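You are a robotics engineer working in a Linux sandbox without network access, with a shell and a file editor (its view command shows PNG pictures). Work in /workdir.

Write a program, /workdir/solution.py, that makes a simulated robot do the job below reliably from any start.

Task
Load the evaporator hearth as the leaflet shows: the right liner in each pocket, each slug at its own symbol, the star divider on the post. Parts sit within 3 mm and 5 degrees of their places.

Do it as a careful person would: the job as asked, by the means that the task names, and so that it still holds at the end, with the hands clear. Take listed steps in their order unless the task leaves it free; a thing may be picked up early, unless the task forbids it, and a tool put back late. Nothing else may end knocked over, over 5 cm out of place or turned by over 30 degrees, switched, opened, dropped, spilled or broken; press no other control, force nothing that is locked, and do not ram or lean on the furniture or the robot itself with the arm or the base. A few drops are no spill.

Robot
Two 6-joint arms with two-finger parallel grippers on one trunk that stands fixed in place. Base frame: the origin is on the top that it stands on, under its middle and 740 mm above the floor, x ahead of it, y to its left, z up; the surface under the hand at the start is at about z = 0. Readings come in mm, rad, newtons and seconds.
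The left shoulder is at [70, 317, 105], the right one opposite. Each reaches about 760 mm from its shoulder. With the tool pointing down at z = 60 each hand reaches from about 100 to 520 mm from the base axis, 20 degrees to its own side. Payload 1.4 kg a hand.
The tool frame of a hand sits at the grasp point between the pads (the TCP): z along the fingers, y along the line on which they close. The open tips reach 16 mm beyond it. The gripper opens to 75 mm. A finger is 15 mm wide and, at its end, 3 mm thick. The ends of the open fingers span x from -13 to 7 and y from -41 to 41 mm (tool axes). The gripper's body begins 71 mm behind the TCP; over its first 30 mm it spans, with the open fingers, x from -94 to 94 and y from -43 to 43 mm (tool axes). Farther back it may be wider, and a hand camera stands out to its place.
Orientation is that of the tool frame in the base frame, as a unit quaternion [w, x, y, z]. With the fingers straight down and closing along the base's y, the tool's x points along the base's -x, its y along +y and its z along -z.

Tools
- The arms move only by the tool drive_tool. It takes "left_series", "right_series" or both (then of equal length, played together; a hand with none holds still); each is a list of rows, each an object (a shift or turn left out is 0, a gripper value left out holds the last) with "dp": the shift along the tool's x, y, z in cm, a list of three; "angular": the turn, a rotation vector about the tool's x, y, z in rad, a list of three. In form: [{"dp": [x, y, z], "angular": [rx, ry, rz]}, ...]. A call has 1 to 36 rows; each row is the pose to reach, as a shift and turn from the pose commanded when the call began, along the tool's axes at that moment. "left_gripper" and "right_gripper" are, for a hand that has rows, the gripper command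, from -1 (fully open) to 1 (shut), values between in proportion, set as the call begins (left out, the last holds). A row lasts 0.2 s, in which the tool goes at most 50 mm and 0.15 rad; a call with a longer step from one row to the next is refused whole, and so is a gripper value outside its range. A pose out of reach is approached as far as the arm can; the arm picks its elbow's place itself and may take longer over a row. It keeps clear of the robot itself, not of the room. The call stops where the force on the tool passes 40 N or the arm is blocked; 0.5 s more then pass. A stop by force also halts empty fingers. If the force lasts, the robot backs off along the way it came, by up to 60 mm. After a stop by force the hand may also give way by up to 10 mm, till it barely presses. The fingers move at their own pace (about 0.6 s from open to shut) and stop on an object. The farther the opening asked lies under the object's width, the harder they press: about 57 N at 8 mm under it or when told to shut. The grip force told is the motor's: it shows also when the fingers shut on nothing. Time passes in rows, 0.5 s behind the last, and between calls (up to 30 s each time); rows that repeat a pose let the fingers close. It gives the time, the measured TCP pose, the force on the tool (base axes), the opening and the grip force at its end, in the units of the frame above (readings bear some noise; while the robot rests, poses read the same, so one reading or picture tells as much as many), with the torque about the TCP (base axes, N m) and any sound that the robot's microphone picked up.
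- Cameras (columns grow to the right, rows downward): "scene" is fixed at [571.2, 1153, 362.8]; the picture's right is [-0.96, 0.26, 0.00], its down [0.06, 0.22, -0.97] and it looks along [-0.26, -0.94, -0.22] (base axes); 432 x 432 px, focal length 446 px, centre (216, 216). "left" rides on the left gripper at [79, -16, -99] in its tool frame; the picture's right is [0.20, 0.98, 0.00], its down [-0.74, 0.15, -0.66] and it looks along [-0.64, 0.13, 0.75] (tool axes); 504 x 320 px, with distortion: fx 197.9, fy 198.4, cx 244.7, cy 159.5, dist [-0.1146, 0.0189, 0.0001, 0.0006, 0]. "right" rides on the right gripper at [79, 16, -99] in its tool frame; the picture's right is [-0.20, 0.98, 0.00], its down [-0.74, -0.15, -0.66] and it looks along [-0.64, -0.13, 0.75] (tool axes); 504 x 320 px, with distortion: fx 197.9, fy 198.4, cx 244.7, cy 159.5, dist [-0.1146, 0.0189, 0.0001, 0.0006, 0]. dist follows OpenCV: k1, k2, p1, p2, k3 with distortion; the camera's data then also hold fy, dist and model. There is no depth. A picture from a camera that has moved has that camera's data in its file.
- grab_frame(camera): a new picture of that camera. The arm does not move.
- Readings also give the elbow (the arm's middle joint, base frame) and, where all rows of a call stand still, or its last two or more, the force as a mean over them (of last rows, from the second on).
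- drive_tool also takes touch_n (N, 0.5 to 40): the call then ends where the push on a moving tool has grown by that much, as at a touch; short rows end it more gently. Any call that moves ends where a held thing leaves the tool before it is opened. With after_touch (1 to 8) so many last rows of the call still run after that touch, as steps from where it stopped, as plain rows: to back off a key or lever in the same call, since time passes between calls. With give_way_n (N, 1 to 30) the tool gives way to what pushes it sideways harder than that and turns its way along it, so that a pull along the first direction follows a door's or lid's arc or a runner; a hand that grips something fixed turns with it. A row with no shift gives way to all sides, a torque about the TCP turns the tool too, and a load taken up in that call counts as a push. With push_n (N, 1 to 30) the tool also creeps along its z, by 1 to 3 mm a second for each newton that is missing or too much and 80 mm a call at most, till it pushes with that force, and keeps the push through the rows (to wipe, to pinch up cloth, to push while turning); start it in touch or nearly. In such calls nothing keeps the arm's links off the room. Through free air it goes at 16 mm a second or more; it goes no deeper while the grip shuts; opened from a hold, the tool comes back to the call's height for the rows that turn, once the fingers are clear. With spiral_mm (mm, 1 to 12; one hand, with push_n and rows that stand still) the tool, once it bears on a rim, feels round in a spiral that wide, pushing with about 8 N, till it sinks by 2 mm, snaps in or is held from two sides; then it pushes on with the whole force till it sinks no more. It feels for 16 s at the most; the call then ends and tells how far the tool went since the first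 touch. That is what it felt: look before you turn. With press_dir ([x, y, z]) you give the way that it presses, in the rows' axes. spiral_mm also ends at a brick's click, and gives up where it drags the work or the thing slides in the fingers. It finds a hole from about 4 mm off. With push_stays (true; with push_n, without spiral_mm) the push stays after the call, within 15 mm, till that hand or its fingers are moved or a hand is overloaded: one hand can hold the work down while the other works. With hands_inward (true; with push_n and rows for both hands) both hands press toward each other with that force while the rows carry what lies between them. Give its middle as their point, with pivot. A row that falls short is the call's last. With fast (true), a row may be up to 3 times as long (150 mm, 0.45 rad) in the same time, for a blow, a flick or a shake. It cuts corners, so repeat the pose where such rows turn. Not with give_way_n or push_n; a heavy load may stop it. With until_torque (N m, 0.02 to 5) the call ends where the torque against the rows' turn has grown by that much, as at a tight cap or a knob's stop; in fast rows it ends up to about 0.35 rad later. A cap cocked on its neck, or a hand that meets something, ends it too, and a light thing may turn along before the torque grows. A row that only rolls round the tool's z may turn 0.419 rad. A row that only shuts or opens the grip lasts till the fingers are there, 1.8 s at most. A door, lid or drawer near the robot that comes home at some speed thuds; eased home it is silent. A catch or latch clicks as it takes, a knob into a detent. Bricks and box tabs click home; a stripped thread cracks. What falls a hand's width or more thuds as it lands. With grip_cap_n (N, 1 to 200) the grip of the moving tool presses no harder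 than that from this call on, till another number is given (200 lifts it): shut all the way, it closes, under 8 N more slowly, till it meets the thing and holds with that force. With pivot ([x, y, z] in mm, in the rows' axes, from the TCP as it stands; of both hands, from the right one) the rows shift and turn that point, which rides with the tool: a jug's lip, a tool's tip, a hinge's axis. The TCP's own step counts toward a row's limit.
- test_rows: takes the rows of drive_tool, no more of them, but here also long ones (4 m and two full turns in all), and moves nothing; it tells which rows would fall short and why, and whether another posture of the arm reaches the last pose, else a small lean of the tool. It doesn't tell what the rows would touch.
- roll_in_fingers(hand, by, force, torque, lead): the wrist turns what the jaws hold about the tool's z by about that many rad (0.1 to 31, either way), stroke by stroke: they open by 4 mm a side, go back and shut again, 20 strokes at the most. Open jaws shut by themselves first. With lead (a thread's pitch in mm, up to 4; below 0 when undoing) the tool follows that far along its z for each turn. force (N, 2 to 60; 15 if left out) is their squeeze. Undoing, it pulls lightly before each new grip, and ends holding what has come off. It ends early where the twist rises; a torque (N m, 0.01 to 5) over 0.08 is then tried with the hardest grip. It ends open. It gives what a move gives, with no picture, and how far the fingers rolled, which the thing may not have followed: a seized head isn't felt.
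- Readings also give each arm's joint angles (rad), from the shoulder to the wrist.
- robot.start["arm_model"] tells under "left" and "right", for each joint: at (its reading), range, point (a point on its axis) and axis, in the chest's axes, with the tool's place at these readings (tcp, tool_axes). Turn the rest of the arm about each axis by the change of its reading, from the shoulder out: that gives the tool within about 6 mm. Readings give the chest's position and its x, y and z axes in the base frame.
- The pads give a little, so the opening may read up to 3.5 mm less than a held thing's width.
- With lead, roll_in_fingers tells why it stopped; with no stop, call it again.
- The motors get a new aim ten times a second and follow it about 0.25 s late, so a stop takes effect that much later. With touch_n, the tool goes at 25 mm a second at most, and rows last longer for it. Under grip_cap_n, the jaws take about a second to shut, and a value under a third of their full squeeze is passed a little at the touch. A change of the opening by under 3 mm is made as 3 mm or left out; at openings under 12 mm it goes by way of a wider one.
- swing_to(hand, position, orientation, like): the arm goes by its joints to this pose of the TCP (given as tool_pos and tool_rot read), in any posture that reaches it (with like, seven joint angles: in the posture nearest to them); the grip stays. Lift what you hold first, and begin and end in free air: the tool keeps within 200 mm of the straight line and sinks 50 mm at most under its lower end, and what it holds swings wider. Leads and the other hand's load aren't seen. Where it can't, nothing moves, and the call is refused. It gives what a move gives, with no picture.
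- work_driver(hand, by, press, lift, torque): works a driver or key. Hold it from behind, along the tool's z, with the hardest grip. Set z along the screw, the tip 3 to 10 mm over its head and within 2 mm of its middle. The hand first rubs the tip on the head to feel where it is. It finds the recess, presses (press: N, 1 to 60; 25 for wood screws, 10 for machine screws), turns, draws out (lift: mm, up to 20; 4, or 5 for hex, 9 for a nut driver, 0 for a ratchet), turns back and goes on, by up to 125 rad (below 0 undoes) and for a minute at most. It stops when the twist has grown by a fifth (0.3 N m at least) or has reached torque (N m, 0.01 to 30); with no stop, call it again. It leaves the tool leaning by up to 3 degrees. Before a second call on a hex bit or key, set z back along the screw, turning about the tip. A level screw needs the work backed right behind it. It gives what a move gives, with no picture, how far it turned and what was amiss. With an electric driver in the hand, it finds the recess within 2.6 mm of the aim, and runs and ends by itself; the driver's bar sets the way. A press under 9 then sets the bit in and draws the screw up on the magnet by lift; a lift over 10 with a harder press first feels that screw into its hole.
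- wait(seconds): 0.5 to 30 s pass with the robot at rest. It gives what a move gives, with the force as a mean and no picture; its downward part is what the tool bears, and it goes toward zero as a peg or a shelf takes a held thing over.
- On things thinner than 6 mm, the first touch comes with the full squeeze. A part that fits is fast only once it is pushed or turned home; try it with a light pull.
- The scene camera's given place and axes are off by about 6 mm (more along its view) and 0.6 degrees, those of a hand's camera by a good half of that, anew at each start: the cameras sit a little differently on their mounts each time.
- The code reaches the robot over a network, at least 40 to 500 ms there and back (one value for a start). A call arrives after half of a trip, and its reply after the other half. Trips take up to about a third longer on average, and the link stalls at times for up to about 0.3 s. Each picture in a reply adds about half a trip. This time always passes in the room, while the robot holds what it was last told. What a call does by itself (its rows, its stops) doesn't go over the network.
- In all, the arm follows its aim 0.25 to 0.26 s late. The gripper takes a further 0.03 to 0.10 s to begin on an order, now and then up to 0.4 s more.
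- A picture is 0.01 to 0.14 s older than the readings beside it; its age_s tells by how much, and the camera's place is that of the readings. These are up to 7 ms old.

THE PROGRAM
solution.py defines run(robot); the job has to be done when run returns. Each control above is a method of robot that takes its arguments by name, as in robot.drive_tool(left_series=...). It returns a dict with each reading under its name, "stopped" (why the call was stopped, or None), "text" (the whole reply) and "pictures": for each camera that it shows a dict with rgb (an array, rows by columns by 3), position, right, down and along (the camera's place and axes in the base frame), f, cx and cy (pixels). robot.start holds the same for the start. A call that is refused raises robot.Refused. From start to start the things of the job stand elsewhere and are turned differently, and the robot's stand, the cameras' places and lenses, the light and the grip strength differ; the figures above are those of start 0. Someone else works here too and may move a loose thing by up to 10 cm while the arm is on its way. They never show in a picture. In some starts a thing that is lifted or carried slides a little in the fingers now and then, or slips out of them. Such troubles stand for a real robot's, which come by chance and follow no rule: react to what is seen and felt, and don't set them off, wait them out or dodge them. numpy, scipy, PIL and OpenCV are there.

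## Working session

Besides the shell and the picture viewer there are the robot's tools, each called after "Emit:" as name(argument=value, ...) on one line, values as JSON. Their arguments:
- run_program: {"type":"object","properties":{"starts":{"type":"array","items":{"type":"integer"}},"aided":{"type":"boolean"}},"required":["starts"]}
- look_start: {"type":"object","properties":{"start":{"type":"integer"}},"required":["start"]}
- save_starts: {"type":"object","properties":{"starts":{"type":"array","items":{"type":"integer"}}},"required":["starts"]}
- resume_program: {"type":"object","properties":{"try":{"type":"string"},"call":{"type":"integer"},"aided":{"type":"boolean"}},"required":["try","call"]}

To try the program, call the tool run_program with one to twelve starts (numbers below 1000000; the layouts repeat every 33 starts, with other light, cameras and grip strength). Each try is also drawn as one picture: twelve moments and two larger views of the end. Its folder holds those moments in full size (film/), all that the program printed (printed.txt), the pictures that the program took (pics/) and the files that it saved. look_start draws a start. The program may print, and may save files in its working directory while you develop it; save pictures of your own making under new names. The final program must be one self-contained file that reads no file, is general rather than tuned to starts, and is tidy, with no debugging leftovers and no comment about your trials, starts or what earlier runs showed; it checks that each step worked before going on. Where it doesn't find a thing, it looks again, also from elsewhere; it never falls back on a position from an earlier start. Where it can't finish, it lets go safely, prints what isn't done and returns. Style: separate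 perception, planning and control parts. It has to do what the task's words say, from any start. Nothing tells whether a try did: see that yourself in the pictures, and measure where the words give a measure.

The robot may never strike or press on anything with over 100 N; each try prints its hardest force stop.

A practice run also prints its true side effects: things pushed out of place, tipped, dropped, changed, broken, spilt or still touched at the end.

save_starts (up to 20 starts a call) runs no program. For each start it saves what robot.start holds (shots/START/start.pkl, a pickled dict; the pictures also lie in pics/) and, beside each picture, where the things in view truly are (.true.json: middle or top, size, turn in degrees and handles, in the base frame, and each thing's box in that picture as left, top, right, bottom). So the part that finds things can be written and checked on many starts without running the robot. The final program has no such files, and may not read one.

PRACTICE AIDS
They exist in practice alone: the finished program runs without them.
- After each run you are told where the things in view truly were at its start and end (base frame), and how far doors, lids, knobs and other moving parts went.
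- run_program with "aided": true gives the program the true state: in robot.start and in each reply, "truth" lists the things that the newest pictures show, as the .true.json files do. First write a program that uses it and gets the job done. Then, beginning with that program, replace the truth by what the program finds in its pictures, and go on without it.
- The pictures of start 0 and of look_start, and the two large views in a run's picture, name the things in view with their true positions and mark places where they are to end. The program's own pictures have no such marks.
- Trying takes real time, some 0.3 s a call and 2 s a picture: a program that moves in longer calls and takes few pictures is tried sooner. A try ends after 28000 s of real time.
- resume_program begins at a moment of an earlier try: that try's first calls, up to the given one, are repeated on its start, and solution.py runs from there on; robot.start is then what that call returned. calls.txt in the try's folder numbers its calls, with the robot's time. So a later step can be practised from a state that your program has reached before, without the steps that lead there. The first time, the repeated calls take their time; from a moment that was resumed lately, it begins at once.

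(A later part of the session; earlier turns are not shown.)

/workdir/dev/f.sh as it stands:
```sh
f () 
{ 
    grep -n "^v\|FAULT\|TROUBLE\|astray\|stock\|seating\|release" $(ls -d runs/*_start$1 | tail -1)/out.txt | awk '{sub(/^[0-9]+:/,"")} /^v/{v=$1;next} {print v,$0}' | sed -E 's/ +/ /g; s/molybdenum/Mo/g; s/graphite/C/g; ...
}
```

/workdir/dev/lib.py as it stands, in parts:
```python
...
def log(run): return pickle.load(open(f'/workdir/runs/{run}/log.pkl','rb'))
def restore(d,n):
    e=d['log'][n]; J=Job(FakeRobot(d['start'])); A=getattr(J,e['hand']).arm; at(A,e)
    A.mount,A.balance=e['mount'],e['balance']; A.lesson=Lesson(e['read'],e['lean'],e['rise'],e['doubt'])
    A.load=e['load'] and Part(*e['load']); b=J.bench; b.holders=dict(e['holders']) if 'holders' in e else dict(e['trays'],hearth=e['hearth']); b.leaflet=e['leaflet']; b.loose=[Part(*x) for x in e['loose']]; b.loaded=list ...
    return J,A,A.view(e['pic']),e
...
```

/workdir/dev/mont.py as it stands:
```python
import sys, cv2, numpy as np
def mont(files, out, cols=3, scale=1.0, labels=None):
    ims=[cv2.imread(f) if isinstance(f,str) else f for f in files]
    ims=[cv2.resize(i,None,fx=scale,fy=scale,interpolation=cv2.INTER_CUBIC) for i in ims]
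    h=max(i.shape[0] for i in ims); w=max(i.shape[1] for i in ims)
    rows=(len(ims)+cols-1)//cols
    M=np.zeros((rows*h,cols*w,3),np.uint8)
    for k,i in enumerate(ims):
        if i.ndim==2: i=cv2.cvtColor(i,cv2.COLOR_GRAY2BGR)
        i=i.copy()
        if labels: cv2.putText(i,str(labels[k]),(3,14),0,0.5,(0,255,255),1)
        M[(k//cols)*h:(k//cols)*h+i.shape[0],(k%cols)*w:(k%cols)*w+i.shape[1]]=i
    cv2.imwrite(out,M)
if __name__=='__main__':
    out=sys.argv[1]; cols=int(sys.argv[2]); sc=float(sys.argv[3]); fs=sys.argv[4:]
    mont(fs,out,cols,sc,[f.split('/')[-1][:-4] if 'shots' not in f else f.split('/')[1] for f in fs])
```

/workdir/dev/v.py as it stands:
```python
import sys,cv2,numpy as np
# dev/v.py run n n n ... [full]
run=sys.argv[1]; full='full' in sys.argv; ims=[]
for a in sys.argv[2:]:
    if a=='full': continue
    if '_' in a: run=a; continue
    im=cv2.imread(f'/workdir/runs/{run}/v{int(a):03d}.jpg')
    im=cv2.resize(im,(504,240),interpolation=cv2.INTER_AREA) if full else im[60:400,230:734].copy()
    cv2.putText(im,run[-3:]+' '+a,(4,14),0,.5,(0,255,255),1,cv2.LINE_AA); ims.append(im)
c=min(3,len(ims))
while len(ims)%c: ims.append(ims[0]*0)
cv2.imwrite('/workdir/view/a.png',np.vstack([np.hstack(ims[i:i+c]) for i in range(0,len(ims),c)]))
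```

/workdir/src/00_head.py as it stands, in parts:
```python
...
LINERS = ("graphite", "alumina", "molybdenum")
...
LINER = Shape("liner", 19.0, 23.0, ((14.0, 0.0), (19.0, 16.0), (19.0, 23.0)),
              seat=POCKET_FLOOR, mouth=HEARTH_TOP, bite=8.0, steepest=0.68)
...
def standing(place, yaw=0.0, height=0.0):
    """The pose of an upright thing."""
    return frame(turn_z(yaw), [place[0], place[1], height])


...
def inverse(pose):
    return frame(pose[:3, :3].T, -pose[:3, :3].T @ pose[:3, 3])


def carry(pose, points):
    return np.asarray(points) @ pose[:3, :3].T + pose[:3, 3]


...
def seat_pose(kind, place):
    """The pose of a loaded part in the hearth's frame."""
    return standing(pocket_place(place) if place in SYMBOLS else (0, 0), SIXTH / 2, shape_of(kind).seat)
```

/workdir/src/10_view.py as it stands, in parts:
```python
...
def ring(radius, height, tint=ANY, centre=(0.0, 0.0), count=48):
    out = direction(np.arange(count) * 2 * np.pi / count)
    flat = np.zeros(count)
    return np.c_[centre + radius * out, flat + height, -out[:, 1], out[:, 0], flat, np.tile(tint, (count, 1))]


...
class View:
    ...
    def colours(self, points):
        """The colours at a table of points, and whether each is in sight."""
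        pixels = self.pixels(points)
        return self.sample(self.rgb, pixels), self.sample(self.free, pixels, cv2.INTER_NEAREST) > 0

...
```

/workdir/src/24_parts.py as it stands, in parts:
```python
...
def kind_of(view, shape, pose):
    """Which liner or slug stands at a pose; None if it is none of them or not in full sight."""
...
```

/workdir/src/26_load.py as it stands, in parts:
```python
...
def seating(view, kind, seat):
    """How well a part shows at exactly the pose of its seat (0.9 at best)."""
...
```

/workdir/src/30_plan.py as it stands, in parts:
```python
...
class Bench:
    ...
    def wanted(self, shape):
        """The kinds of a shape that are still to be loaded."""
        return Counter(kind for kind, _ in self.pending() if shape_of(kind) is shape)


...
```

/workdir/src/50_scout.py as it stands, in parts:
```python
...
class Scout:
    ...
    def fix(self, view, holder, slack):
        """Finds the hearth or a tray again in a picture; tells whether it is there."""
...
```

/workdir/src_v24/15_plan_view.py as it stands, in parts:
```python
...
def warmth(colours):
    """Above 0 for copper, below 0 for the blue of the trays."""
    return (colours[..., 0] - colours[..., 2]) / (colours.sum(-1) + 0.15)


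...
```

Emit:
run_program(starts=[224,231,232,233,234,235,237,239,242,250], aided=true)

```text
start 224: the program ran to its end; ended at 1191 s after 647 calls; force stops 0; side effects: none; picture: runs/028_start224/film.png
truly, at the start (base frame, mm): molybdenum liner middle [499.0, 301.0, 16.0], turned -133.0 degrees; gold slug middle [184.0, -114.0, 16.0], turned -108.0 degrees; graphite liner middle [495.0, 400.0, 16.0], turned -133.0 degrees; titanium slug middle [181.0, -27.0, 16.0], turned -144.0 degrees; alumina liner middle [400.0, 297.0, 16.0], turned -133.0 degrees; germanium slug middle [268.0, -24.0, 16.0], turned -126.0 degrees; graphite liner middle [451.0, 250.0, 16.0], turned -133.0 degrees; aluminium slug middle [139.0, -72.0, 16.0], turned -135.0 degrees; molybdenum liner middle [447.0, 349.0, 16.0], turned -133.0 degrees; copper slug middle [223.0, 19.0, 16.0], turned -153.0 degrees; graphite liner middle [546.0, 352.0, 16.0], turned -133.0 degrees; silica slug middle [226.0, -69.0, 16.0], turned -117.0 degrees; star divider middle [343.0, -293.0, 23.0], turned -142.0 degrees; liner tray middle [473.0, 325.0, 6.0], turned -133.0 degrees; slug tray middle [204.0, -48.0, 6.0], turned -133.0 degrees; leaflet middle [536.0, -32.0, 133.0], turned -130.0 degrees
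truly, at the end (base frame, mm): molybdenum liner middle [260.0, 164.0, 53.0], turned -173.0 degrees; gold slug middle [260.0, 164.0, 57.0], turned -53.0 degrees; graphite liner middle [247.0, 114.0, 53.0], turned 169.0 degrees; titanium slug middle [246.0, 114.0, 57.0], turned -109.0 degrees; alumina liner middle [284.0, 77.0, 53.0], turned -176.0 degrees; germanium slug middle [284.0, 77.0, 57.0], turned -109.0 degrees; graphite liner middle [334.0, 90.0, 53.0], turned -161.0 degrees; aluminium slug middle [334.0, 90.0, 57.0], turned -101.0 degrees; molybdenum liner middle [348.0, 141.0, 53.0], turned -174.0 degrees; copper slug middle [348.0, 141.0, 57.0], turned -107.0 degrees; graphite liner middle [311.0, 177.0, 53.0], turned -73.0 degrees; silica slug middle [311.0, 177.0, 57.0], turned -84.0 degrees; star divider middle [297.0, 127.0, 79.0], turned -15.0 degrees; glove box middle [-131.0, -718.0, 35.0], turned -131.0 degrees
Trouble: dropped
Trouble: dropped
Trouble: dropped
Trouble: the left camera can't be brought over [116. 227.]
Trouble: the graphite isn't where it was
Trouble: the left camera can't be brought over [122. 225.]
Trouble: the graphite isn't found
Trouble: dropped
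Trouble: the Al isn't where it was
The hearth is loaded.

start 231: the program ran to its end; ended at 850 s after 436 calls; force stops 0; side effects: none; picture: runs/028_start231/film.png
truly, at the start (base frame, mm): molybdenum liner middle [554.0, 340.0, 16.0], turned -169.0 degrees; gold slug middle [172.0, 40.0, 16.0], turned -81.0 degrees; graphite liner middle [610.0, 421.0, 16.0], turned -169.0 degrees; titanium slug middle [129.0, 117.0, 16.0], turned -117.0 degrees; alumina liner middle [472.0, 396.0, 16.0], turned -169.0 degrees; germanium slug middle [206.0, 159.0, 16.0], turned -99.0 degrees; graphite liner middle [485.0, 327.0, 16.0], turned -169.0 degrees; aluminium slug middle [112.0, 57.0, 16.0], turned -108.0 degrees; molybdenum liner middle [541.0, 409.0, 16.0], turned -169.0 degrees; copper slug middle [147.0, 176.0, 16.0], turned -126.0 degrees; graphite liner middle [622.0, 353.0, 16.0], turned -169.0 degrees; silica slug middle [189.0, 100.0, 16.0], turned -90.0 degrees; star divider middle [272.0, -202.0, 23.0], turned 4.0 degrees; leaflet middle [623.0, 19.0, 133.0], turned -142.0 degrees; slug tray middle [159.0, 108.0, 6.0], turned -106.0 degrees; liner tray middle [547.0, 374.0, 6.0], turned -169.0 degrees
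truly, at the end (base frame, mm): molybdenum liner middle [331.0, 235.0, 53.0], turned 173.0 degrees; gold slug middle [330.0, 235.0, 57.0], turned -27.0 degrees; graphite liner middle [317.0, 185.0, 53.0], turned 155.0 degrees; titanium slug middle [318.0, 185.0, 57.0], turned -75.0 degrees; alumina liner middle [354.0, 147.0, 53.0], turned 142.0 degrees; germanium slug middle [354.0, 147.0, 57.0], turned -88.0 degrees; graphite liner middle [404.0, 161.0, 53.0], turned 157.0 degrees; aluminium slug middle [404.0, 161.0, 57.0], turned -109.0 degrees; molybdenum liner middle [418.0, 211.0, 53.0], turned 160.0 degrees; copper slug middle [418.0, 212.0, 57.0], turned -38.0 degrees; graphite liner middle [381.0, 248.0, 53.0], turned 172.0 degrees; silica slug middle [381.0, 249.0, 57.0], turned -28.0 degrees; star divider middle [368.0, 198.0, 79.0], turned 105.0 degrees; glove box middle [-60.0, -647.0, 35.0], turned -131.0 degrees
Trouble: the Al doesn't sit in its place
The hearth is loaded.

start 232: the program ran to its end; ended at 3816 s after 1418 calls; force stops 0; side effects: none; picture: runs/028_start232/film.png
truly, at the start (base frame, mm): molybdenum liner middle [583.0, 406.0, 16.0], turned -103.0 degrees; gold slug middle [119.0, 66.0, 16.0], turned -116.0 degrees; graphite liner middle [532.0, 490.0, 16.0], turned -103.0 degrees; titanium slug middle [128.0, 153.0, 16.0], turned -152.0 degrees; alumina liner middle [499.0, 354.0, 16.0], turned -103.0 degrees; germanium slug middle [215.0, 144.0, 16.0], turned -134.0 degrees; graphite liner middle [567.0, 338.0, 16.0], turned -103.0 degrees; aluminium slug middle [80.0, 114.0, 16.0], turned -143.0 degrees; molybdenum liner middle [515.0, 422.0, 16.0], turned -103.0 degrees; copper slug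 middle [176.0, 192.0, 16.0], turned -161.0 degrees; graphite liner middle [600.0, 474.0, 16.0], turned -103.0 degrees; silica slug middle [167.0, 105.0, 16.0], turned -125.0 degrees; star divider middle [248.0, -94.0, 23.0], turned 107.0 degrees; leaflet middle [583.0, 66.0, 133.0], turned -138.0 degrees; liner tray middle [549.0, 414.0, 6.0], turned -103.0 degrees; slug tray middle [147.0, 129.0, 6.0], turned -141.0 degrees
truly, at the end (base frame, mm): molybdenum liner middle [583.0, 406.0, 16.0], turned -103.0 degrees; gold slug middle [119.0, 66.0, 16.0], turned -116.0 degrees; graphite liner middle [253.0, 95.0, 12.0], turned -14.0 degrees; titanium slug middle [128.0, 153.0, 16.0], turned -152.0 degrees; alumina liner middle [318.0, 184.0, 53.0], turned -131.0 degrees; germanium slug middle [215.0, 144.0, 16.0], turned -134.0 degrees; graphite liner middle [404.0, 161.0, 53.0], turned -121.0 degrees; aluminium slug middle [80.0, 114.0, 16.0], turned -143.0 degrees; molybdenum liner middle [515.0, 422.0, 16.0], turned -103.0 degrees; copper slug middle [176.0, 192.0, 16.0], turned -161.0 degrees; graphite liner middle [381.0, 248.0, 53.0], turned -165.0 degrees; silica slug middle [167.0, 105.0, 16.0], turned -125.0 degrees; star divider middle [248.0, -94.0, 23.0], turned 107.0 degrees; glove box middle [-60.0, -647.0, 35.0], turned -131.0 degrees
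Trouble: dropped
Trouble: dropped
Trouble: the left camera can't be brought over [174. 303.]
Trouble: the graphite stands otherwise than thought
Trouble: the graphite isn't in the fingers as it was
Trouble: the graphite stands otherwise than thought
Trouble: the graphite stands otherwise than thought
Trouble: the graphite isn't where it was
Trouble: the graphite isn't where it was
Trouble: the graphite isn't where it was
Trouble: the left arm has no free way
Trouble: the graphite isn't where it was
Trouble: the graphite isn't where it was
Trouble: the left camera can't be brought over [195. 301.]
Trouble: the left arm has no free way
Trouble: the graphite doesn't sit in its place
Trouble: the left camera can't be brought over [189. 307.]
Trouble: the graphite doesn't enter its place
Trouble: the left camera can't be brought over [189. 305.]
Trouble: the left arm was stopped: stopped in row 5 (left hand): the held thing left the tool; the commanded pose is now the measured one
Trouble: the liner stands otherwise than thought
Trouble: the left camera can't be brought over [192. 302.]
Trouble: dropped
Trouble: the left camera can't be brought over [194. 301.]
Trouble: the left camera can't be brought over [193. 302.]
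Trouble: the alumina isn't found
Trouble: the alumina isn't found
Trouble: the alumina isn't found
Trouble: the left camera can't be brought over [189. 306.]
Trouble: the alumina isn't found
Trouble: the left camera can't be brought over [189. 307.]
Trouble: the alumina isn't found
Trouble: the left camera can't be brought over [192. 303.]
Trouble: the alumina isn't found
Trouble: the left camera can't be brought over [191. 305.]
Trouble: the alumina isn't found
Trouble: the alumina isn't found
Trouble: the alumina isn't found
Trouble: the left camera can't be brought over [189. 306.]
Trouble: the alumina isn't found
Trouble: the left camera can't be brought over [189. 307.]
Trouble: the alumina isn't found
Trouble: the left camera can't be brought over [192. 303.]
Trouble: the alumina isn't found
Trouble: the left camera can't be brought over [192. 305.]
Trouble: the alumina isn't found
Trouble: the alumina isn't found
Trouble: the alumina isn't found
Trouble: the left camera can't be brought over [189. 306.]
Trouble: the alumina isn't found
Not done: alumina at Ge, molybdenum at Cu, molybdenum at Au, Ge at Ge, Ti at Ti, Au at Au, Al at Al, Cu at Cu, SiO2 at SiO2, divider at post.

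start 233: the program ran to its end; ended at 883 s after 476 calls; force stops 0; side effects: none; picture: runs/028_start233/film.png
truly, at the start (base frame, mm): molybdenum liner middle [461.0, 435.0, 16.0], turned -161.0 degrees; gold slug middle [159.0, 54.0, 16.0], turned -88.0 degrees; graphite liner middle [504.0, 524.0, 16.0], turned -161.0 degrees; titanium slug middle [126.0, 135.0, 16.0], turned -124.0 degrees; alumina liner middle [372.0, 479.0, 16.0], turned -161.0 degrees; germanium slug middle [207.0, 168.0, 16.0], turned -106.0 degrees; graphite liner middle [395.0, 413.0, 16.0], turned -161.0 degrees; aluminium slug middle [102.0, 78.0, 16.0], turned -115.0 degrees; molybdenum liner middle [438.0, 501.0, 16.0], turned -161.0 degrees; copper slug middle [150.0, 193.0, 16.0], turned -133.0 degrees; graphite liner middle [527.0, 458.0, 16.0], turned -161.0 degrees; silica slug middle [183.0, 111.0, 16.0], turned -97.0 degrees; star divider middle [230.0, -98.0, 23.0], turned -127.0 degrees; liner tray middle [450.0, 468.0, 6.0], turned -161.0 degrees; leaflet middle [572.0, 18.0, 133.0], turned -126.0 degrees
truly, at the end (base frame, mm): molybdenum liner middle [418.0, 212.0, 53.0], turned 166.0 degrees; gold slug middle [331.0, 234.0, 57.0], turned -31.0 degrees; graphite liner middle [382.0, 248.0, 53.0], turned 166.0 degrees; titanium slug middle [317.0, 184.0, 57.0], turned 146.0 degrees; alumina liner middle [354.0, 148.0, 53.0], turned 62.0 degrees; germanium slug middle [354.0, 148.0, 57.0], turned -93.0 degrees; graphite liner middle [405.0, 161.0, 53.0], turned 152.0 degrees; aluminium slug middle [405.0, 162.0, 57.0], turned -72.0 degrees; molybdenum liner middle [331.0, 235.0, 53.0], turned 152.0 degrees; copper slug middle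 [418.0, 212.0, 57.0], turned -148.0 degrees; graphite liner middle [317.0, 184.0, 53.0], turned 150.0 degrees; silica slug middle [382.0, 249.0, 57.0], turned -33.0 degrees; star divider middle [368.0, 198.0, 79.0], turned -75.0 degrees; glove box middle [-60.0, -647.0, 35.0], turned -131.0 degrees; liner tray middle [450.0, 468.0, 6.0], turned -161.0 degrees
Trouble: dropped
Trouble: dropped
Trouble: the SiO2 doesn't sit in its place
The hearth is loaded.

start 234: the program ran to its end; ended at 1164 s after 647 calls; force stops 0; side effects: none; picture: runs/028_start234/film.png
truly, at the start (base frame, mm): molybdenum liner middle [474.0, 395.0, 16.0], turned -123.0 degrees; gold slug middle [208.0, -33.0, 16.0], turned -105.0 degrees; graphite liner middle [454.0, 492.0, 16.0], turned -123.0 degrees; titanium slug middle [201.0, 54.0, 16.0], turned -141.0 degrees; alumina liner middle [377.0, 375.0, 16.0], turned -123.0 degrees; germanium slug middle [288.0, 61.0, 16.0], turned -123.0 degrees; graphite liner middle [435.0, 336.0, 16.0], turned -123.0 degrees; aluminium slug middle [161.0, 7.0, 16.0], turned -132.0 degrees; molybdenum liner middle [415.0, 433.0, 16.0], turned -123.0 degrees; copper slug middle [241.0, 101.0, 16.0], turned -150.0 degrees; graphite liner middle [512.0, 453.0, 16.0], turned -123.0 degrees; silica slug middle [248.0, 14.0, 16.0], turned -114.0 degrees; star divider middle [296.0, -181.0, 23.0], turned 65.0 degrees; liner tray middle [444.0, 414.0, 6.0], turned -123.0 degrees; slug tray middle [224.0, 34.0, 6.0], turned -130.0 degrees; leaflet middle [598.0, 27.0, 133.0], turned -122.0 degrees
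truly, at the end (base frame, mm): molybdenum liner middle [331.0, 235.0, 53.0], turned -138.0 degrees; gold slug middle [331.0, 235.0, 57.0], turned -48.0 degrees; graphite liner middle [317.0, 185.0, 53.0], turned -169.0 degrees; titanium slug middle [317.0, 185.0, 57.0], turned -154.0 degrees; alumina liner middle [354.0, 148.0, 53.0], turned -87.0 degrees; germanium slug middle [355.0, 148.0, 57.0], turned -147.0 degrees; graphite liner middle [404.0, 162.0, 53.0], turned -159.0 degrees; aluminium slug middle [404.0, 162.0, 57.0], turned -87.0 degrees; molybdenum liner middle [418.0, 211.0, 53.0], turned -168.0 degrees; copper slug middle [418.0, 211.0, 57.0], turned -123.0 degrees; graphite liner middle [381.0, 248.0, 53.0], turned -157.0 degrees; silica slug middle [381.0, 248.0, 57.0], turned -62.0 degrees; star divider middle [367.0, 198.0, 79.0], turned 105.0 degrees; glove box middle [-60.0, -647.0, 35.0], turned -131.0 degrees; liner tray middle [445.0, 414.0, 6.0], turned -123.0 degrees
Trouble: dropped
Trouble: dropped
Trouble: the left camera can't be brought over [139. 305.]
Trouble: the alumina isn't found
Trouble: dropped
Trouble: dropped
Trouble: the fingers closed to 0 mm on the slug
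Trouble: the Ge stands otherwise than thought
Trouble: the Ge stands otherwise than thought
Trouble: dropped
Trouble: dropped
Trouble: dropped
The hearth is loaded.

start 235: the program ran to its end; ended at 831 s after 489 calls; force stops 0; side effects: none; picture: runs/028_start235/film.png
truly, at the start (base frame, mm): molybdenum liner middle [560.0, 353.0, 16.0], turned -110.0 degrees; gold slug middle [110.0, 61.0, 16.0], turned -149.0 degrees; graphite liner middle [518.0, 443.0, 16.0], turned -110.0 degrees; titanium slug middle [165.0, 129.0, 16.0], turned 175.0 degrees; alumina liner middle [471.0, 311.0, 16.0], turned -110.0 degrees; germanium slug middle [233.0, 74.0, 16.0], turned -167.0 degrees; graphite liner middle [537.0, 288.0, 16.0], turned -110.0 degrees; aluminium slug middle [104.0, 122.0, 16.0], turned -176.0 degrees; molybdenum liner middle [494.0, 377.0, 16.0], turned -110.0 degrees; copper slug middle [227.0, 135.0, 16.0], turned 166.0 degrees; graphite liner middle [584.0, 419.0, 16.0], turned -110.0 degrees; silica slug middle [172.0, 67.0, 16.0], turned -158.0 degrees; star divider middle [250.0, -165.0, 23.0], turned -139.0 degrees; liner tray middle [527.0, 365.0, 6.0], turned -110.0 degrees; leaflet middle [582.0, 74.0, 133.0], turned -136.0 degrees; slug tray middle [168.0, 98.0, 6.0], turned -174.0 degrees
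truly, at the end (base frame, mm): molybdenum liner middle [331.0, 234.0, 53.0], turned 43.0 degrees; gold slug middle [331.0, 234.0, 57.0], turned -112.0 degrees; graphite liner middle [318.0, 184.0, 53.0], turned -162.0 degrees; titanium slug middle [318.0, 184.0, 57.0], turned -161.0 degrees; alumina liner middle [354.0, 148.0, 53.0], turned -138.0 degrees; germanium slug middle [354.0, 148.0, 57.0], turned -94.0 degrees; graphite liner middle [405.0, 161.0, 53.0], turned -129.0 degrees; aluminium slug middle [405.0, 161.0, 57.0], turned -89.0 degrees; molybdenum liner middle [418.0, 212.0, 53.0], turned -42.0 degrees; copper slug middle [418.0, 212.0, 57.0], turned -166.0 degrees; graphite liner middle [382.0, 248.0, 53.0], turned -133.0 degrees; silica slug middle [382.0, 248.0, 57.0], turned -100.0 degrees; star divider middle [368.0, 198.0, 79.0], turned -76.0 degrees; glove box middle [-60.0, -647.0, 35.0], turned -131.0 degrees
Trouble: dropped
Trouble: dropped
Trouble: dropped
Trouble: dropped
Trouble: the fingers closed to 0 mm on the slug
The hearth is loaded.

start 237: the program ran to its end; ended at 999 s after 470 calls; force stops 0; side effects: none; picture: runs/028_start237/film.png
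truly, at the start (base frame, mm): molybdenum liner middle [262.0, 481.0, 16.0], turned -80.0 degrees; gold slug middle [164.0, -36.0, 16.0], turned -75.0 degrees; graphite liner middle [181.0, 537.0, 16.0], turned -80.0 degrees; titanium slug middle [114.0, 36.0, 16.0], turned -111.0 degrees; alumina liner middle [206.0, 400.0, 16.0], turned -80.0 degrees; germanium slug middle [185.0, 87.0, 16.0], turned -93.0 degrees; graphite liner middle [274.0, 412.0, 16.0], turned -80.0 degrees; aluminium slug middle [103.0, -25.0, 16.0], turned -102.0 degrees; molybdenum liner middle [193.0, 468.0, 16.0], turned -80.0 degrees; copper slug middle [124.0, 97.0, 16.0], turned -120.0 degrees; graphite liner middle [250.0, 550.0, 16.0], turned -80.0 degrees; silica slug middle [175.0, 25.0, 16.0], turned -84.0 degrees; star divider middle [385.0, -154.0, 23.0], turned 14.0 degrees; leaflet middle [542.0, 243.0, 133.0], turned -86.0 degrees; liner tray middle [228.0, 475.0, 6.0], turned -80.0 degrees; slug tray middle [144.0, 31.0, 6.0], turned -100.0 degrees
truly, at the end (base frame, mm): molybdenum liner middle [218.0, 249.0, 53.0], turned -180.0 degrees; gold slug middle [219.0, 249.0, 57.0], turned -60.0 degrees; graphite liner middle [244.0, 205.0, 53.0], turned 90.0 degrees; titanium slug middle [245.0, 205.0, 57.0], turned -94.0 degrees; alumina liner middle [296.0, 205.0, 53.0], turned -109.0 degrees; germanium slug middle [295.0, 205.0, 57.0], turned -60.0 degrees; graphite liner middle [322.0, 250.0, 53.0], turned -118.0 degrees; aluminium slug middle [322.0, 250.0, 57.0], turned 40.0 degrees; molybdenum liner middle [296.0, 295.0, 53.0], turned -140.0 degrees; copper slug middle [296.0, 295.0, 57.0], turned 96.0 degrees; graphite liner middle [244.0, 295.0, 53.0], turned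 -171.0 degrees; silica slug middle [244.0, 295.0, 57.0], turned -36.0 degrees; star divider middle [270.0, 250.0, 79.0], turned 150.0 degrees; liner tray middle [228.0, 475.0, 6.0], turned -80.0 degrees
Trouble: dropped
Trouble: the graphite stands otherwise than thought
Trouble: dropped
Trouble: the Cu isn't where it was
Trouble: dropped
Trouble: the Cu stands otherwise than thought
The hearth is loaded.

start 239: the program ran to its end; ended at 1179 s after 616 calls; force stops 0; side effects: none; picture: runs/028_start239/film.png
truly, at the start (base frame, mm): molybdenum liner middle [555.0, 269.0, 16.0], turned -133.0 degrees; gold slug middle [129.0, -136.0, 16.0], turned -119.0 degrees; graphite liner middle [551.0, 368.0, 16.0], turned -133.0 degrees; titanium slug middle [142.0, -50.0, 16.0], turned -155.0 degrees; alumina liner middle [456.0, 265.0, 16.0], turned -133.0 degrees; germanium slug middle [229.0, -63.0, 16.0], turned -137.0 degrees; graphite liner middle [508.0, 217.0, 16.0], turned -133.0 degrees; aluminium slug middle [92.0, -86.0, 16.0], turned -146.0 degrees; molybdenum liner middle [504.0, 316.0, 16.0], turned -133.0 degrees; copper slug middle [192.0, -13.0, 16.0], turned -164.0 degrees; graphite liner middle [603.0, 320.0, 16.0], turned -133.0 degrees; silica slug middle [179.0, -100.0, 16.0], turned -128.0 degrees; star divider middle [306.0, -243.0, 23.0], turned -159.0 degrees; liner tray middle [530.0, 292.0, 6.0], turned -133.0 degrees; slug tray middle [161.0, -75.0, 6.0], turned -144.0 degrees; leaflet middle [570.0, -57.0, 133.0], turned -135.0 degrees
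truly, at the end (base frame, mm): molybdenum liner middle [261.0, 164.0, 53.0], turned -166.0 degrees; gold slug middle [261.0, 164.0, 57.0], turned -121.0 degrees; graphite liner middle [247.0, 114.0, 53.0], turned -146.0 degrees; titanium slug middle [246.0, 114.0, 57.0], turned -124.0 degrees; alumina liner middle [283.0, 77.0, 53.0], turned -178.0 degrees; germanium slug middle [283.0, 77.0, 57.0], turned -120.0 degrees; graphite liner middle [334.0, 91.0, 53.0], turned 171.0 degrees; aluminium slug middle [335.0, 91.0, 57.0], turned -94.0 degrees; molybdenum liner middle [348.0, 140.0, 53.0], turned -164.0 degrees; copper slug middle [348.0, 141.0, 57.0], turned 84.0 degrees; graphite liner middle [311.0, 177.0, 53.0], turned 170.0 degrees; silica slug middle [310.0, 178.0, 57.0], turned -85.0 degrees; star divider middle [297.0, 128.0, 79.0], turned -135.0 degrees; glove box middle [-131.0, -718.0, 35.0], turned -131.0 degrees
Trouble: the graphite doesn't sit in its place
Trouble: the fingers closed to 2 mm on the liner
Trouble: dropped
Trouble: dropped
Trouble: dropped
Trouble: the Cu stands otherwise than thought
Trouble: the Cu stands otherwise than thought
Trouble: the Cu stands otherwise than thought
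Trouble: the Cu stands otherwise than thought
The hearth is loaded.

start 242: the program ran to its end; ended at 709 s after 419 calls; force stops 0; side effects: none; picture: runs/028_start242/film.png
truly, at the start (base frame, mm): molybdenum liner middle [459.0, 275.0, 16.0], turned -158.0 degrees; gold slug middle [158.0, -137.0, 16.0], turned -114.0 degrees; graphite liner middle [497.0, 366.0, 16.0], turned -158.0 degrees; titanium slug middle [164.0, -49.0, 16.0], turned -150.0 degrees; alumina liner middle [367.0, 313.0, 16.0], turned -158.0 degrees; germanium slug middle [252.0, -55.0, 16.0], turned -132.0 degrees; graphite liner middle [394.0, 249.0, 16.0], turned -158.0 degrees; aluminium slug middle [118.0, -90.0, 16.0], turned -141.0 degrees; molybdenum liner middle [432.0, 340.0, 16.0], turned -158.0 degrees; copper slug middle [211.0, -9.0, 16.0], turned -159.0 degrees; graphite liner middle [523.0, 302.0, 16.0], turned -158.0 degrees; silica slug middle [205.0, -96.0, 16.0], turned -123.0 degrees; star divider middle [283.0, -279.0, 23.0], turned 93.0 degrees; liner tray middle [445.0, 308.0, 6.0], turned -158.0 degrees; slug tray middle [185.0, -73.0, 6.0], turned -139.0 degrees; leaflet middle [538.0, -32.0, 133.0], turned -139.0 degrees
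truly, at the end (base frame, mm): molybdenum liner middle [260.0, 164.0, 53.0], turned 165.0 degrees; gold slug middle [261.0, 164.0, 57.0], turned -69.0 degrees; graphite liner middle [246.0, 114.0, 53.0], turned 160.0 degrees; titanium slug middle [246.0, 114.0, 57.0], turned -115.0 degrees; alumina liner middle [284.0, 77.0, 53.0], turned 153.0 degrees; germanium slug middle [284.0, 76.0, 57.0], turned -120.0 degrees; graphite liner middle [334.0, 91.0, 53.0], turned 164.0 degrees; aluminium slug middle [334.0, 91.0, 57.0], turned -101.0 degrees; molybdenum liner middle [348.0, 141.0, 53.0], turned 169.0 degrees; copper slug middle [347.0, 141.0, 57.0], turned -115.0 degrees; graphite liner middle [310.0, 177.0, 53.0], turned 170.0 degrees; silica slug middle [310.0, 178.0, 57.0], turned -81.0 degrees; star divider middle [297.0, 127.0, 79.0], turned -75.0 degrees; glove box middle [-131.0, -718.0, 35.0], turned -131.0 degrees
Trouble: dropped
The hearth is loaded.

start 250: the program ran to its end; ended at 779 s after 391 calls; force stops 0; side effects: none; picture: runs/028_start250/film.png
truly, at the start (base frame, mm): molybdenum liner middle [314.0, 546.0, 16.0], turned -87.0 degrees; gold slug middle [181.0, 5.0, 16.0], turned -91.0 degrees; graphite liner middle [241.0, 613.0, 16.0], turned -87.0 degrees; titanium slug middle [152.0, 88.0, 16.0], turned -127.0 degrees; alumina liner middle [247.0, 473.0, 16.0], turned -87.0 degrees; germanium slug middle [235.0, 117.0, 16.0], turned -109.0 degrees; graphite liner middle [317.0, 476.0, 16.0], turned -87.0 degrees; aluminium slug middle [125.0, 32.0, 16.0], turned -118.0 degrees; molybdenum liner middle [244.0, 543.0, 16.0], turned -87.0 degrees; copper slug middle [179.0, 144.0, 16.0], turned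 -136.0 degrees; graphite liner middle [310.0, 616.0, 16.0], turned -87.0 degrees; silica slug middle [208.0, 61.0, 16.0], turned -100.0 degrees; star divider middle [479.0, -32.0, 23.0], turned -70.0 degrees; liner tray middle [279.0, 544.0, 6.0], turned -87.0 degrees; glove box middle [515.0, -600.0, 35.0], turned -86.0 degrees; leaflet middle [498.0, 337.0, 133.0], turned -92.0 degrees
truly, at the end (base frame, mm): molybdenum liner middle [168.0, 300.0, 53.0], turned -79.0 degrees; gold slug middle [168.0, 300.0, 57.0], turned 39.0 degrees; graphite liner middle [194.0, 255.0, 53.0], turned 150.0 degrees; titanium slug middle [194.0, 255.0, 57.0], turned -24.0 degrees; alumina liner middle [246.0, 254.0, 53.0], turned -93.0 degrees; germanium slug middle [246.0, 254.0, 57.0], turned -96.0 degrees; graphite liner middle [272.0, 299.0, 53.0], turned -119.0 degrees; aluminium slug middle [272.0, 300.0, 57.0], turned -62.0 degrees; molybdenum liner middle [246.0, 345.0, 53.0], turned -136.0 degrees; copper slug middle [246.0, 345.0, 57.0], turned -65.0 degrees; graphite liner middle [194.0, 345.0, 53.0], turned -78.0 degrees; silica slug middle [194.0, 344.0, 57.0], turned 21.0 degrees; star divider middle [220.0, 300.0, 79.0], turned -30.0 degrees; liner tray middle [279.0, 545.0, 6.0], turned -87.0 degrees
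Trouble: dropped
Trouble: the left arm has no free way
The hearth is loaded.
```

```bash
cd /workdir; . dev/f.sh; f 232 0 400 | grep -v "stock\|brought" | awk '{k=$1" "$2; if(k==p&&$2=="seating")next; p=k; print}' | head -90 | cut -c1-90
```

```text
v4 !! FAULT drop C [402.9 162.4 120.5]
v4 TROUBLE dropped
v6 seating C [0.79]
v9 !! FAULT drop C [491.9 361.2 120.9]
v9 TROUBLE dropped
v14 seating alumina [0.48]
v15 seating alumina [0.48 0.52]
v16 seating alumina [0.48 0.52 0.53]
v17 seating alumina [0.48 0.52 0.53 0.53]
v17 astray 0.13 [-93. 2. 73.1] 1.18
v23 TROUBLE the C stands otherwise than thought
v23 TROUBLE the left arm cant reach along a straight line
v23 TROUBLE the left arm cant reach along a straight line
v23 TROUBLE the left arm cant reach along a straight line
v28 seating alumina [0.49]
v29 seating alumina [0.49 0.49]
v30 seating alumina [0.49 0.49 0.51]
v31 seating alumina [0.49 0.49 0.51 0.52]
v31 astray 0.11 [-42. -32.5 74.1] 0.7
v41 TROUBLE the C isnt in the fingers as it was
v43 release C [1.5 2.1 8.7] 1.0
v49 seating alumina [0.46]
v50 seating alumina [0.46 0.5]
v51 seating alumina [0.46 0.5 0.53]
v52 seating alumina [0.46 0.5 0.51 0.53]
v52 astray 0.09 [-39. -36.9 73.7] 0.71
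v58 TROUBLE the C stands otherwise than thought
v59 TROUBLE the C stands otherwise than thought
v60 TROUBLE the C isnt where it was
v67 seating alumina [0.38]
v68 seating alumina [0.38 0.47]
v69 seating alumina [0.38 0.47 0.51]
v70 seating alumina [0.38 0.47 0.51 0.53]
v70 astray 0.1 [-38.5 -43.6 67.7] 0.71
v75 TROUBLE the C isnt where it was
v75 TROUBLE the left arm cant reach along a straight line
v75 TROUBLE the left arm cant reach along a straight line
v75 TROUBLE the left arm cant reach along a straight line
v83 seating alumina [0.49]
v84 seating alumina [0.48 0.49]
v85 seating alumina [0.48 0.49 0.51]
v86 seating alumina [0.48 0.49 0.51 0.51]
v86 astray 0.12 [ 2.6 -56. 77.1] 0.82
v90 TROUBLE the C isnt where it was
v90 TROUBLE the left arm cant reach along a straight line
v90 TROUBLE the left arm cant reach along a straight line
v90 TROUBLE the left arm cant reach along a straight line
v90 TROUBLE the left arm cant reach along a straight line
v90 TROUBLE the left arm cant reach along a straight line
v93 TROUBLE the left arm has no free way
v98 seating Mo [0.37]
v99 seating Mo [0.37 0.37]
v100 seating Mo [0.37 0.37 0.42]
v101 seating Mo [0.37 0.37 0.42 0.52]
v101 astray 0.1 [-16. -54.5 72.7] 0.76
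v104 TROUBLE the C isnt where it was
v104 TROUBLE the left arm cant reach along a straight line
v104 TROUBLE the left arm cant reach along a straight line
v104 TROUBLE the left arm cant reach along a straight line
v114 seating alumina [0.45]
v115 seating alumina [0.45 0.46]
v116 seating alumina [0.45 0.46 0.51]
v117 seating alumina [0.45 0.46 0.51 0.52]
v117 astray 0.08 [-42.6 -37. 73.7] 0.8
v119 TROUBLE the C isnt where it was
v119 TROUBLE the left arm cant reach along a straight line
v119 TROUBLE the left arm cant reach along a straight line
v119 TROUBLE the left arm cant reach along a straight line
v123 TROUBLE the left arm has no free way
v128 seating alumina [0.39]
v129 seating alumina [0.39 0.47]
v130 seating alumina [0.39 0.47 0.51]
v131 seating alumina [0.39 0.47 0.51 0.52]
v131 astray 0.14 [-93. 2. 73.1] 1.13
v137 release C [ 0.8 -0.7 1.9] 1.0
v138 seating C [0.32]
v139 seating C [0.31 0.32]
v140 seating C [0.31 0.32 0.33]
v141 seating C [0.27 0.31 0.32 0.33]
v142 seating C [0.22 0.27 0.31 0.32 0.33]
v143 seating C [0.22 0.27 0.29 0.31 0.32 0.33]
v143 astray 0.27 [16. 38. 75.3] 0.55
v143 TROUBLE the C doesnt sit in its place
v145 seating C [0.42]
v146 seating C [0.31 0.42]
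v147 seating C [0.19 0.31 0.42]
v148 seating C [0.19 0.3 0.31 0.42]
v148 astray 0.25 [14.6 40. 75.6] 0.6
v161 TROUBLE the C doesnt enter its place
v163 release C [-0.1 -0.8 1.4] 1.0
```

```bash
cd /workdir; . dev/f.sh; f 232 9 27 | grep stock | cut -c1-140;  f 232 163 215 | grep -v "brought" | awk '{k=$1" "$2; if(k==p&&$2=="seating")next; p=k; print}' | head -60 | cut -c1-110; python3 - <<'E'
exec(open('/workdir/dev/lib.py').read())
d=log('028_start232'); last=None
for n,e in enumerate(d['log'][:230]):
    s={(x['name'][:3],*map(int,x['centre']),x.get('tilt')) for x in e['truth'] if x['name'].startswith(('graphite','alumina'))}
    if last is None: last=set()
    if s-last: print(n,*(s-last),end=' | ')
    last|=s
E
python3 dev/v.py 028_start232 10 11 59 60 134 139
```

```text
v10 stock [Mo 590 401 Mo 522 419 C 520 360 C 609 468] ODD
v11 stock [C 605 474 Mo 587 406 C 510 366 Mo 519 423] ODD
v12 stock [C 516 376 Mo 588 402 Mo 520 421 C 607 473] ODD
v13 stock [C 516 376 Mo 588 402 Mo 520 421 C 607 473] ODD
v18 stock [C 606 483 Mo 588 414 C 516 376 Mo 520 421] ODD
v19 stock [C 597 478 Mo 578 420 C 506 382 Mo 510 427] ODD
v20 stock [C 597 478 Mo 578 420 C 506 382 Mo 510 427] ODD
v21 stock [C 597 478 Mo 578 420 C 506 382 Mo 510 427] ODD
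v22 stock [C 597 478 Mo 578 420 C 506 382 Mo 510 427] ODD
v24 stock [C 605 472 Mo 587 404 C 510 365 Mo 519 422] ODD
v25 stock [C 601 473 C 504 375 Mo 584 405 Mo 516 423] ODD
v26 stock [C 609 465 Mo 590 397 C 518 356 Mo 522 416] ODD
v27 stock [C 506 354 C 609 465 Mo 590 397 Mo 522 416] ODD
v163 release C [-0.1 -0.8 1.4] 1.0
v164 stock [C 497 351 Mo 589 401 Mo 520 419] ODD
v165 stock [C 500 347 Mo 589 401 Mo 520 419] ODD
v166 seating C [0.86]
v167 seating alumina [0.38 0.47]
v168 seating alumina [0.38 0.47 0.5]
v169 seating alumina [0.38 0.47 0.5 0.52]
v169 astray 0.14 [-93. 1.5 74.3] 1.1
v170 stock [Mo 587 411 C 500 347 Mo 520 419] ODD
v171 stock [C 490 356 Mo 584 405 Mo 515 423] ODD
v172 stock [C 490 356 Mo 584 405 Mo 515 423] ODD
v173 stock [C 490 356 Mo 584 405 Mo 515 423 liner 234 69 FALLEN] ODD
v176 TROUBLE the left arm was stopped: stopped in row 5 left hand: the held thing left the tool; the commanded
v177 stock [Mo 584 405 Mo 515 423 C 252 89] ODD
v178 stock [Mo 584 405 Mo 515 423 C 252 89] ODD
v179 stock [Mo 516 424 Mo 584 407 C 492 356] ODD
v180 stock [Mo 518 421 Mo 586 404 C 495 353] ODD
v181 stock [C 495 354 Mo 520 423 Mo 588 404] ODD
v182 stock [Mo 520 423 Mo 588 404 C 498 349 C 253 96] ODD
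v183 seating alumina [0.37]
v184 seating alumina [0.37 0.46]
v185 seating alumina [0.37 0.46 0.51]
v186 seating alumina [0.37 0.46 0.5 0.51]
v186 astray 0.07 [-44.5 -31.6 74. ] 0.74
v187 stock [Mo 587 407 Mo 520 423] ODD
v188 stock [Mo 580 410 Mo 512 425] ODD
v189 stock [alumina 515 423 Mo 580 410 liner 487 356 FALLEN] ODD
v190 TROUBLE the liner stands otherwise than thought
v191 stock [C 253 90 alumina 523 415 Mo 588 402] ODD
v192 stock [C 253 90 alumina 523 415 Mo 588 402] ODD
v193 stock [Mo 587 405 Mo 519 423 C 494 355] ODD
v194 stock [Mo 516 423 Mo 584 405 C 489 357] ODD
v195 stock [C 497 349 Mo 590 399 Mo 522 417] ODD
v196 stock [C 500 349 Mo 590 399 Mo 522 417] ODD
v197 seating alumina [0.49]
v198 seating alumina [0.48 0.49]
v199 seating alumina [0.48 0.49 0.51]
v200 seating alumina [0.48 0.49 0.51 0.54]
v200 astray 0.12 [-42. -32.5 74.1] 0.77
v201 stock [Mo 587 414 C 500 349 Mo 522 417] ODD
v202 stock [C 491 356 Mo 584 405 Mo 515 424] ODD
v203 stock [Mo 512 425 C 491 356 Mo 584 405] ODD
v206 !! FAULT drop C [384.7 243.4 121.4]
v206 TROUBLE dropped
v207 stock [Mo 522 415 Mo 585 403] ODD
v208 seating C [0.81]
v209 seating alumina [0.42 0.49]
v210 seating alumina [0.42 0.49 0.52]
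v211 seating alumina [0.42 0.49 0.52 0.53]
v211 astray 0.11 [-44.1 -31.6 74.6] 0.72
v212 stock [Mo 522 415 Mo 585 403 C 255 91] ODD
v213 stock [Mo 522 415 Mo 585 403] ODD
v214 stock [Mo 585 405 Mo 518 423] ODD
v215 stock [Mo 587 402 Mo 520 420] ODD
0 ('alu', 499, 354, 16, 0) ('gra', 567, 338, 16, 0) ('gra', 600, 474, 16, 0) ('gra', 532, 490, 16, 0) | 4 ('gra', 567, 339, 16, 0) | 5 ('gra', 404, 161, 53, 0) | 10 ('gra', 496, 363, 39, 0) | 40 ('gra', 498, 355, 36, 34) ('alu', 499, 355, 16, 0) | 41 ('gra', 320, 183, 117, 34) ('alu', 497, 355, 16, 0) | 42 ('gra', 494, 356, 74, 35) | 43 ('gra', 495, 356, 50, 34) | 44 ('gra', 497, 355, 36, 34) | 59 ('alu', 499, 356, 15, 0) ('gra', 499, 356, 35, 27) | 60 ('gra', 499, 356, 35, 25) ('alu', 499, 356, 16, 0) | 134 ('gra', 499, 355, 36, 26) ('alu', 499, 355, 16, 1) | 135 ('alu', 310, 187, 93, 2) ('gra', 311, 187, 114, 25) | 136 ('alu', 311, 187, 84, 2) ('gra', 311, 187, 105, 25) | 137 ('alu', 310, 190, 75, 3) ('gra', 311, 190, 97, 25) | 138 ('alu', 317, 185, 59, 32) ('gra', 330, 181, 77, 31) | 160 ('alu', 317, 185, 59, 33) ('gra', 329, 182, 108, 4) ('gra', 315, 171, 76, 61) | 161 ('gra', 321, 185, 79, 1) ('gra', 324, 68, 18, 76) ('alu', 318, 184, 53, 0) | 162 ('gra', 486, 362, 58, 4) ('gra', 235, 74, 18, 75) | 163 ('gra', 492, 357, 35, 3) | 164 ('gra', 493, 354, 16, 0) | 176 ('gra', 235, 75, 17, 75) | 177 ('gra', 253, 95, 12, 0) | 207 ('gra', 381, 248, 53, 0) | 
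```

View /workdir/view/a.png

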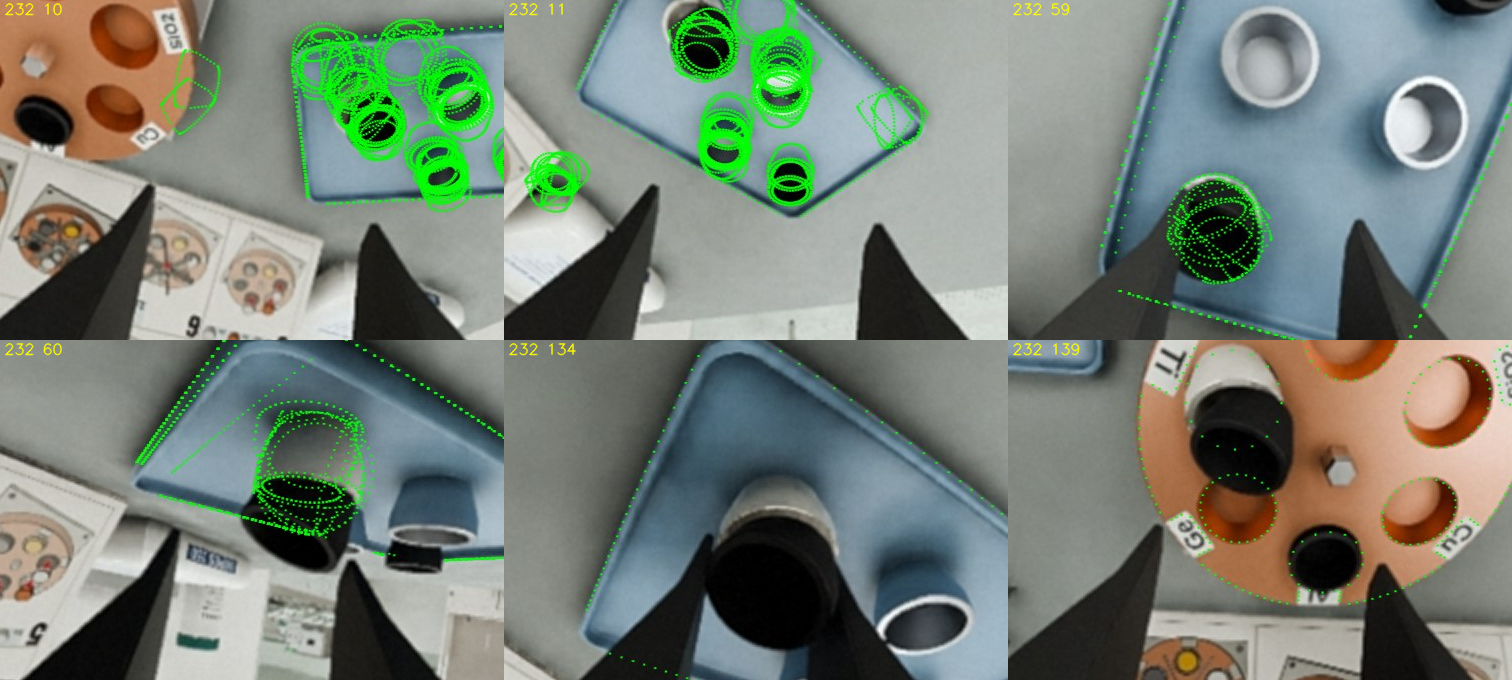

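```bash
cd /workdir; cat > dev/t11.py <<'E'
exec(open('/workdir/dev/lib.py').read())
def one(run):
    d=log(run); out=[]
    for n,e in enumerate(d['log']):
        if not e['tag'].endswith('work_on/inspect') or len(e['loaded'])>6: continue
        J,A,v,_=restore(d,n); b=J.bench
        if not J.left.fix(v,'hearth',6.): continue
        v.pose=inverse(b.hearth)@v.pose
        for st in (b.loaded if len(b.loaded)==6 else b.loaded[-1:]):
            seat=seat_pose(*st)
            if seating(v,st[0],seat)<.66: continue
            top=seat@standing((0,0),0,23)
            (o,i,c),seen=v.colours(np.array([carry(top,ring(r,h)[:,:3]) for r,h in ((17.3,0),(11.5,0),(24,-8))]))
            if seen.mean(1).min()<.2: out.append((st[0],'unseen',0,0,0,0,0,0)); continue
            o,i,c=o[seen[0]],i[seen[1]],c[seen[2]]; f=np.median(o,0)
            out.append((st[0],kind_of(v,LINER,seat),f.mean(),np.median(i.mean(1)),np.percentile(i.mean(1),80),np.median(i.mean(1))/f.mean(),warmth(f),np.median(warmth(i))))
    return out
import multiprocessing as mp
cv2.setNumThreads(1)
with mp.Pool(2) as p: R=sum(p.map(one,[x.split('/')[-2] for x in sorted(glob.glob('/workdir/runs/02[1-57]*/log.pkl'))],1),[])
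print(Counter(r[:2] for r in R))
for k in LINERS: print(k); print(np.percentile([r[2:] for r in R if r[0]==k and r[1]!='unseen'],[0,2,50,98,100],axis=0).T.round(3).tolist())
E
OMP_NUM_THREADS=1 python3 dev/t11.py
```

```text
Counter({('graphite', 'graphite'): 245, ('alumina', 'alumina'): 92, ('molybdenum', 'molybdenum'): 87, ('graphite', 'unseen'): 13, ('molybdenum', 'graphite'): 11, ('graphite', None): 10, ('alumina', None): 1})
graphite
[[0.083, 0.088, 0.138, 0.2, 0.238], [0.002, 0.003, 0.013, 0.029, 0.032], [0.006, 0.008, 0.022, 0.051, 0.059], [0.017, 0.021, 0.106, 0.181, 0.211], [0.003, 0.01, 0.047, 0.135, 0.179], [-0.018, -0.009, 0.005, 0.029, 0.04]]
alumina
[[0.621, 0.64, 0.764, 0.927, 0.962], [0.34, 0.35, 0.468, 0.577, 0.599], [0.356, 0.375, 0.51, 0.635, 0.64], [0.521, 0.526, 0.598, 0.682, 0.684], [0.003, 0.007, 0.014, 0.022, 0.024], [0.03, 0.031, 0.041, 0.051, 0.053]]
molybdenum
[[0.315, 0.363, 0.517, 0.692, 0.761], [0.067, 0.078, 0.169, 0.323, 0.397], [0.105, 0.128, 0.218, 0.491, 0.504], [0.163, 0.183, 0.318, 0.658, 0.673], [-0.016, -0.009, 0.01, 0.035, 0.052], [-0.071, -0.069, -0.05, -0.021, -0.004]]
```

```bash
cd /workdir; cat > dev/t12.py <<'E'
exec(open('/workdir/dev/lib.py').read())
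def one(run):
    d=log(run); out=[]; L=d['log']
    for n,e in enumerate(L[:-1]):
        if not e['tag'].startswith('scan') or len(e['loaded'])>5 or len(out)>30: continue
        J,A,v,_=restore(d,n); b=J.bench
        if 'liner' not in b.holders or not getattr(J,e['hand']).fix(v,'liner',35.): continue
        parts=[(k,p) for k,p in L[n+1]['loose'] if k in LINERS]
        if Counter(k for k,p in parts)!=b.wanted(LINER): continue
        for k,p in parts:
            top=p@standing((0,0),0,23)
            (o,i),seen=v.colours(np.array([carry(top,ring(r,h)[:,:3]) for r,h in ((17.3,0),(11.5,0))]))
            if seen.mean(1).min()<.4 or kind_of(v,LINER,p)!=k: continue
            o,i=o[seen[0]],i[seen[1]]; f=np.median(o,0)
            out.append((k,0,f.mean(),np.median(i.mean(1)),np.median(warmth(i))))
    return out
import multiprocessing as mp
cv2.setNumThreads(1)
with mp.Pool(2) as p: R=sum(p.map(one,[x.split('/')[-2] for x in sorted(glob.glob('/workdir/runs/02[0-8]*/log.pkl'))],1),[])
print(Counter(r[:2] for r in R))
for k in LINERS: print(k); print(np.percentile([r[2:] for r in R if r[0]==k and r[1]!='unseen'],[0,2,50,98,100],axis=0).T.round(3).tolist())
E
OMP_NUM_THREADS=1 python3 dev/t12.py
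```

```text
Counter({('graphite', 0): 317, ('molybdenum', 0): 278, ('alumina', 0): 130})
graphite
[[0.034, 0.108, 0.18, 0.285, 0.368], [0.001, 0.003, 0.011, 0.069, 0.306], [-0.076, -0.029, 0.0, 0.02, 0.025]]
alumina
[[0.592, 0.63, 0.801, 0.938, 0.973], [0.249, 0.291, 0.424, 0.553, 0.562], [0.029, 0.031, 0.048, 0.06, 0.062]]
molybdenum
[[0.435, 0.505, 0.761, 0.969, 0.993], [0.056, 0.091, 0.208, 0.391, 0.581], [-0.075, -0.067, -0.05, -0.031, -0.016]]
```

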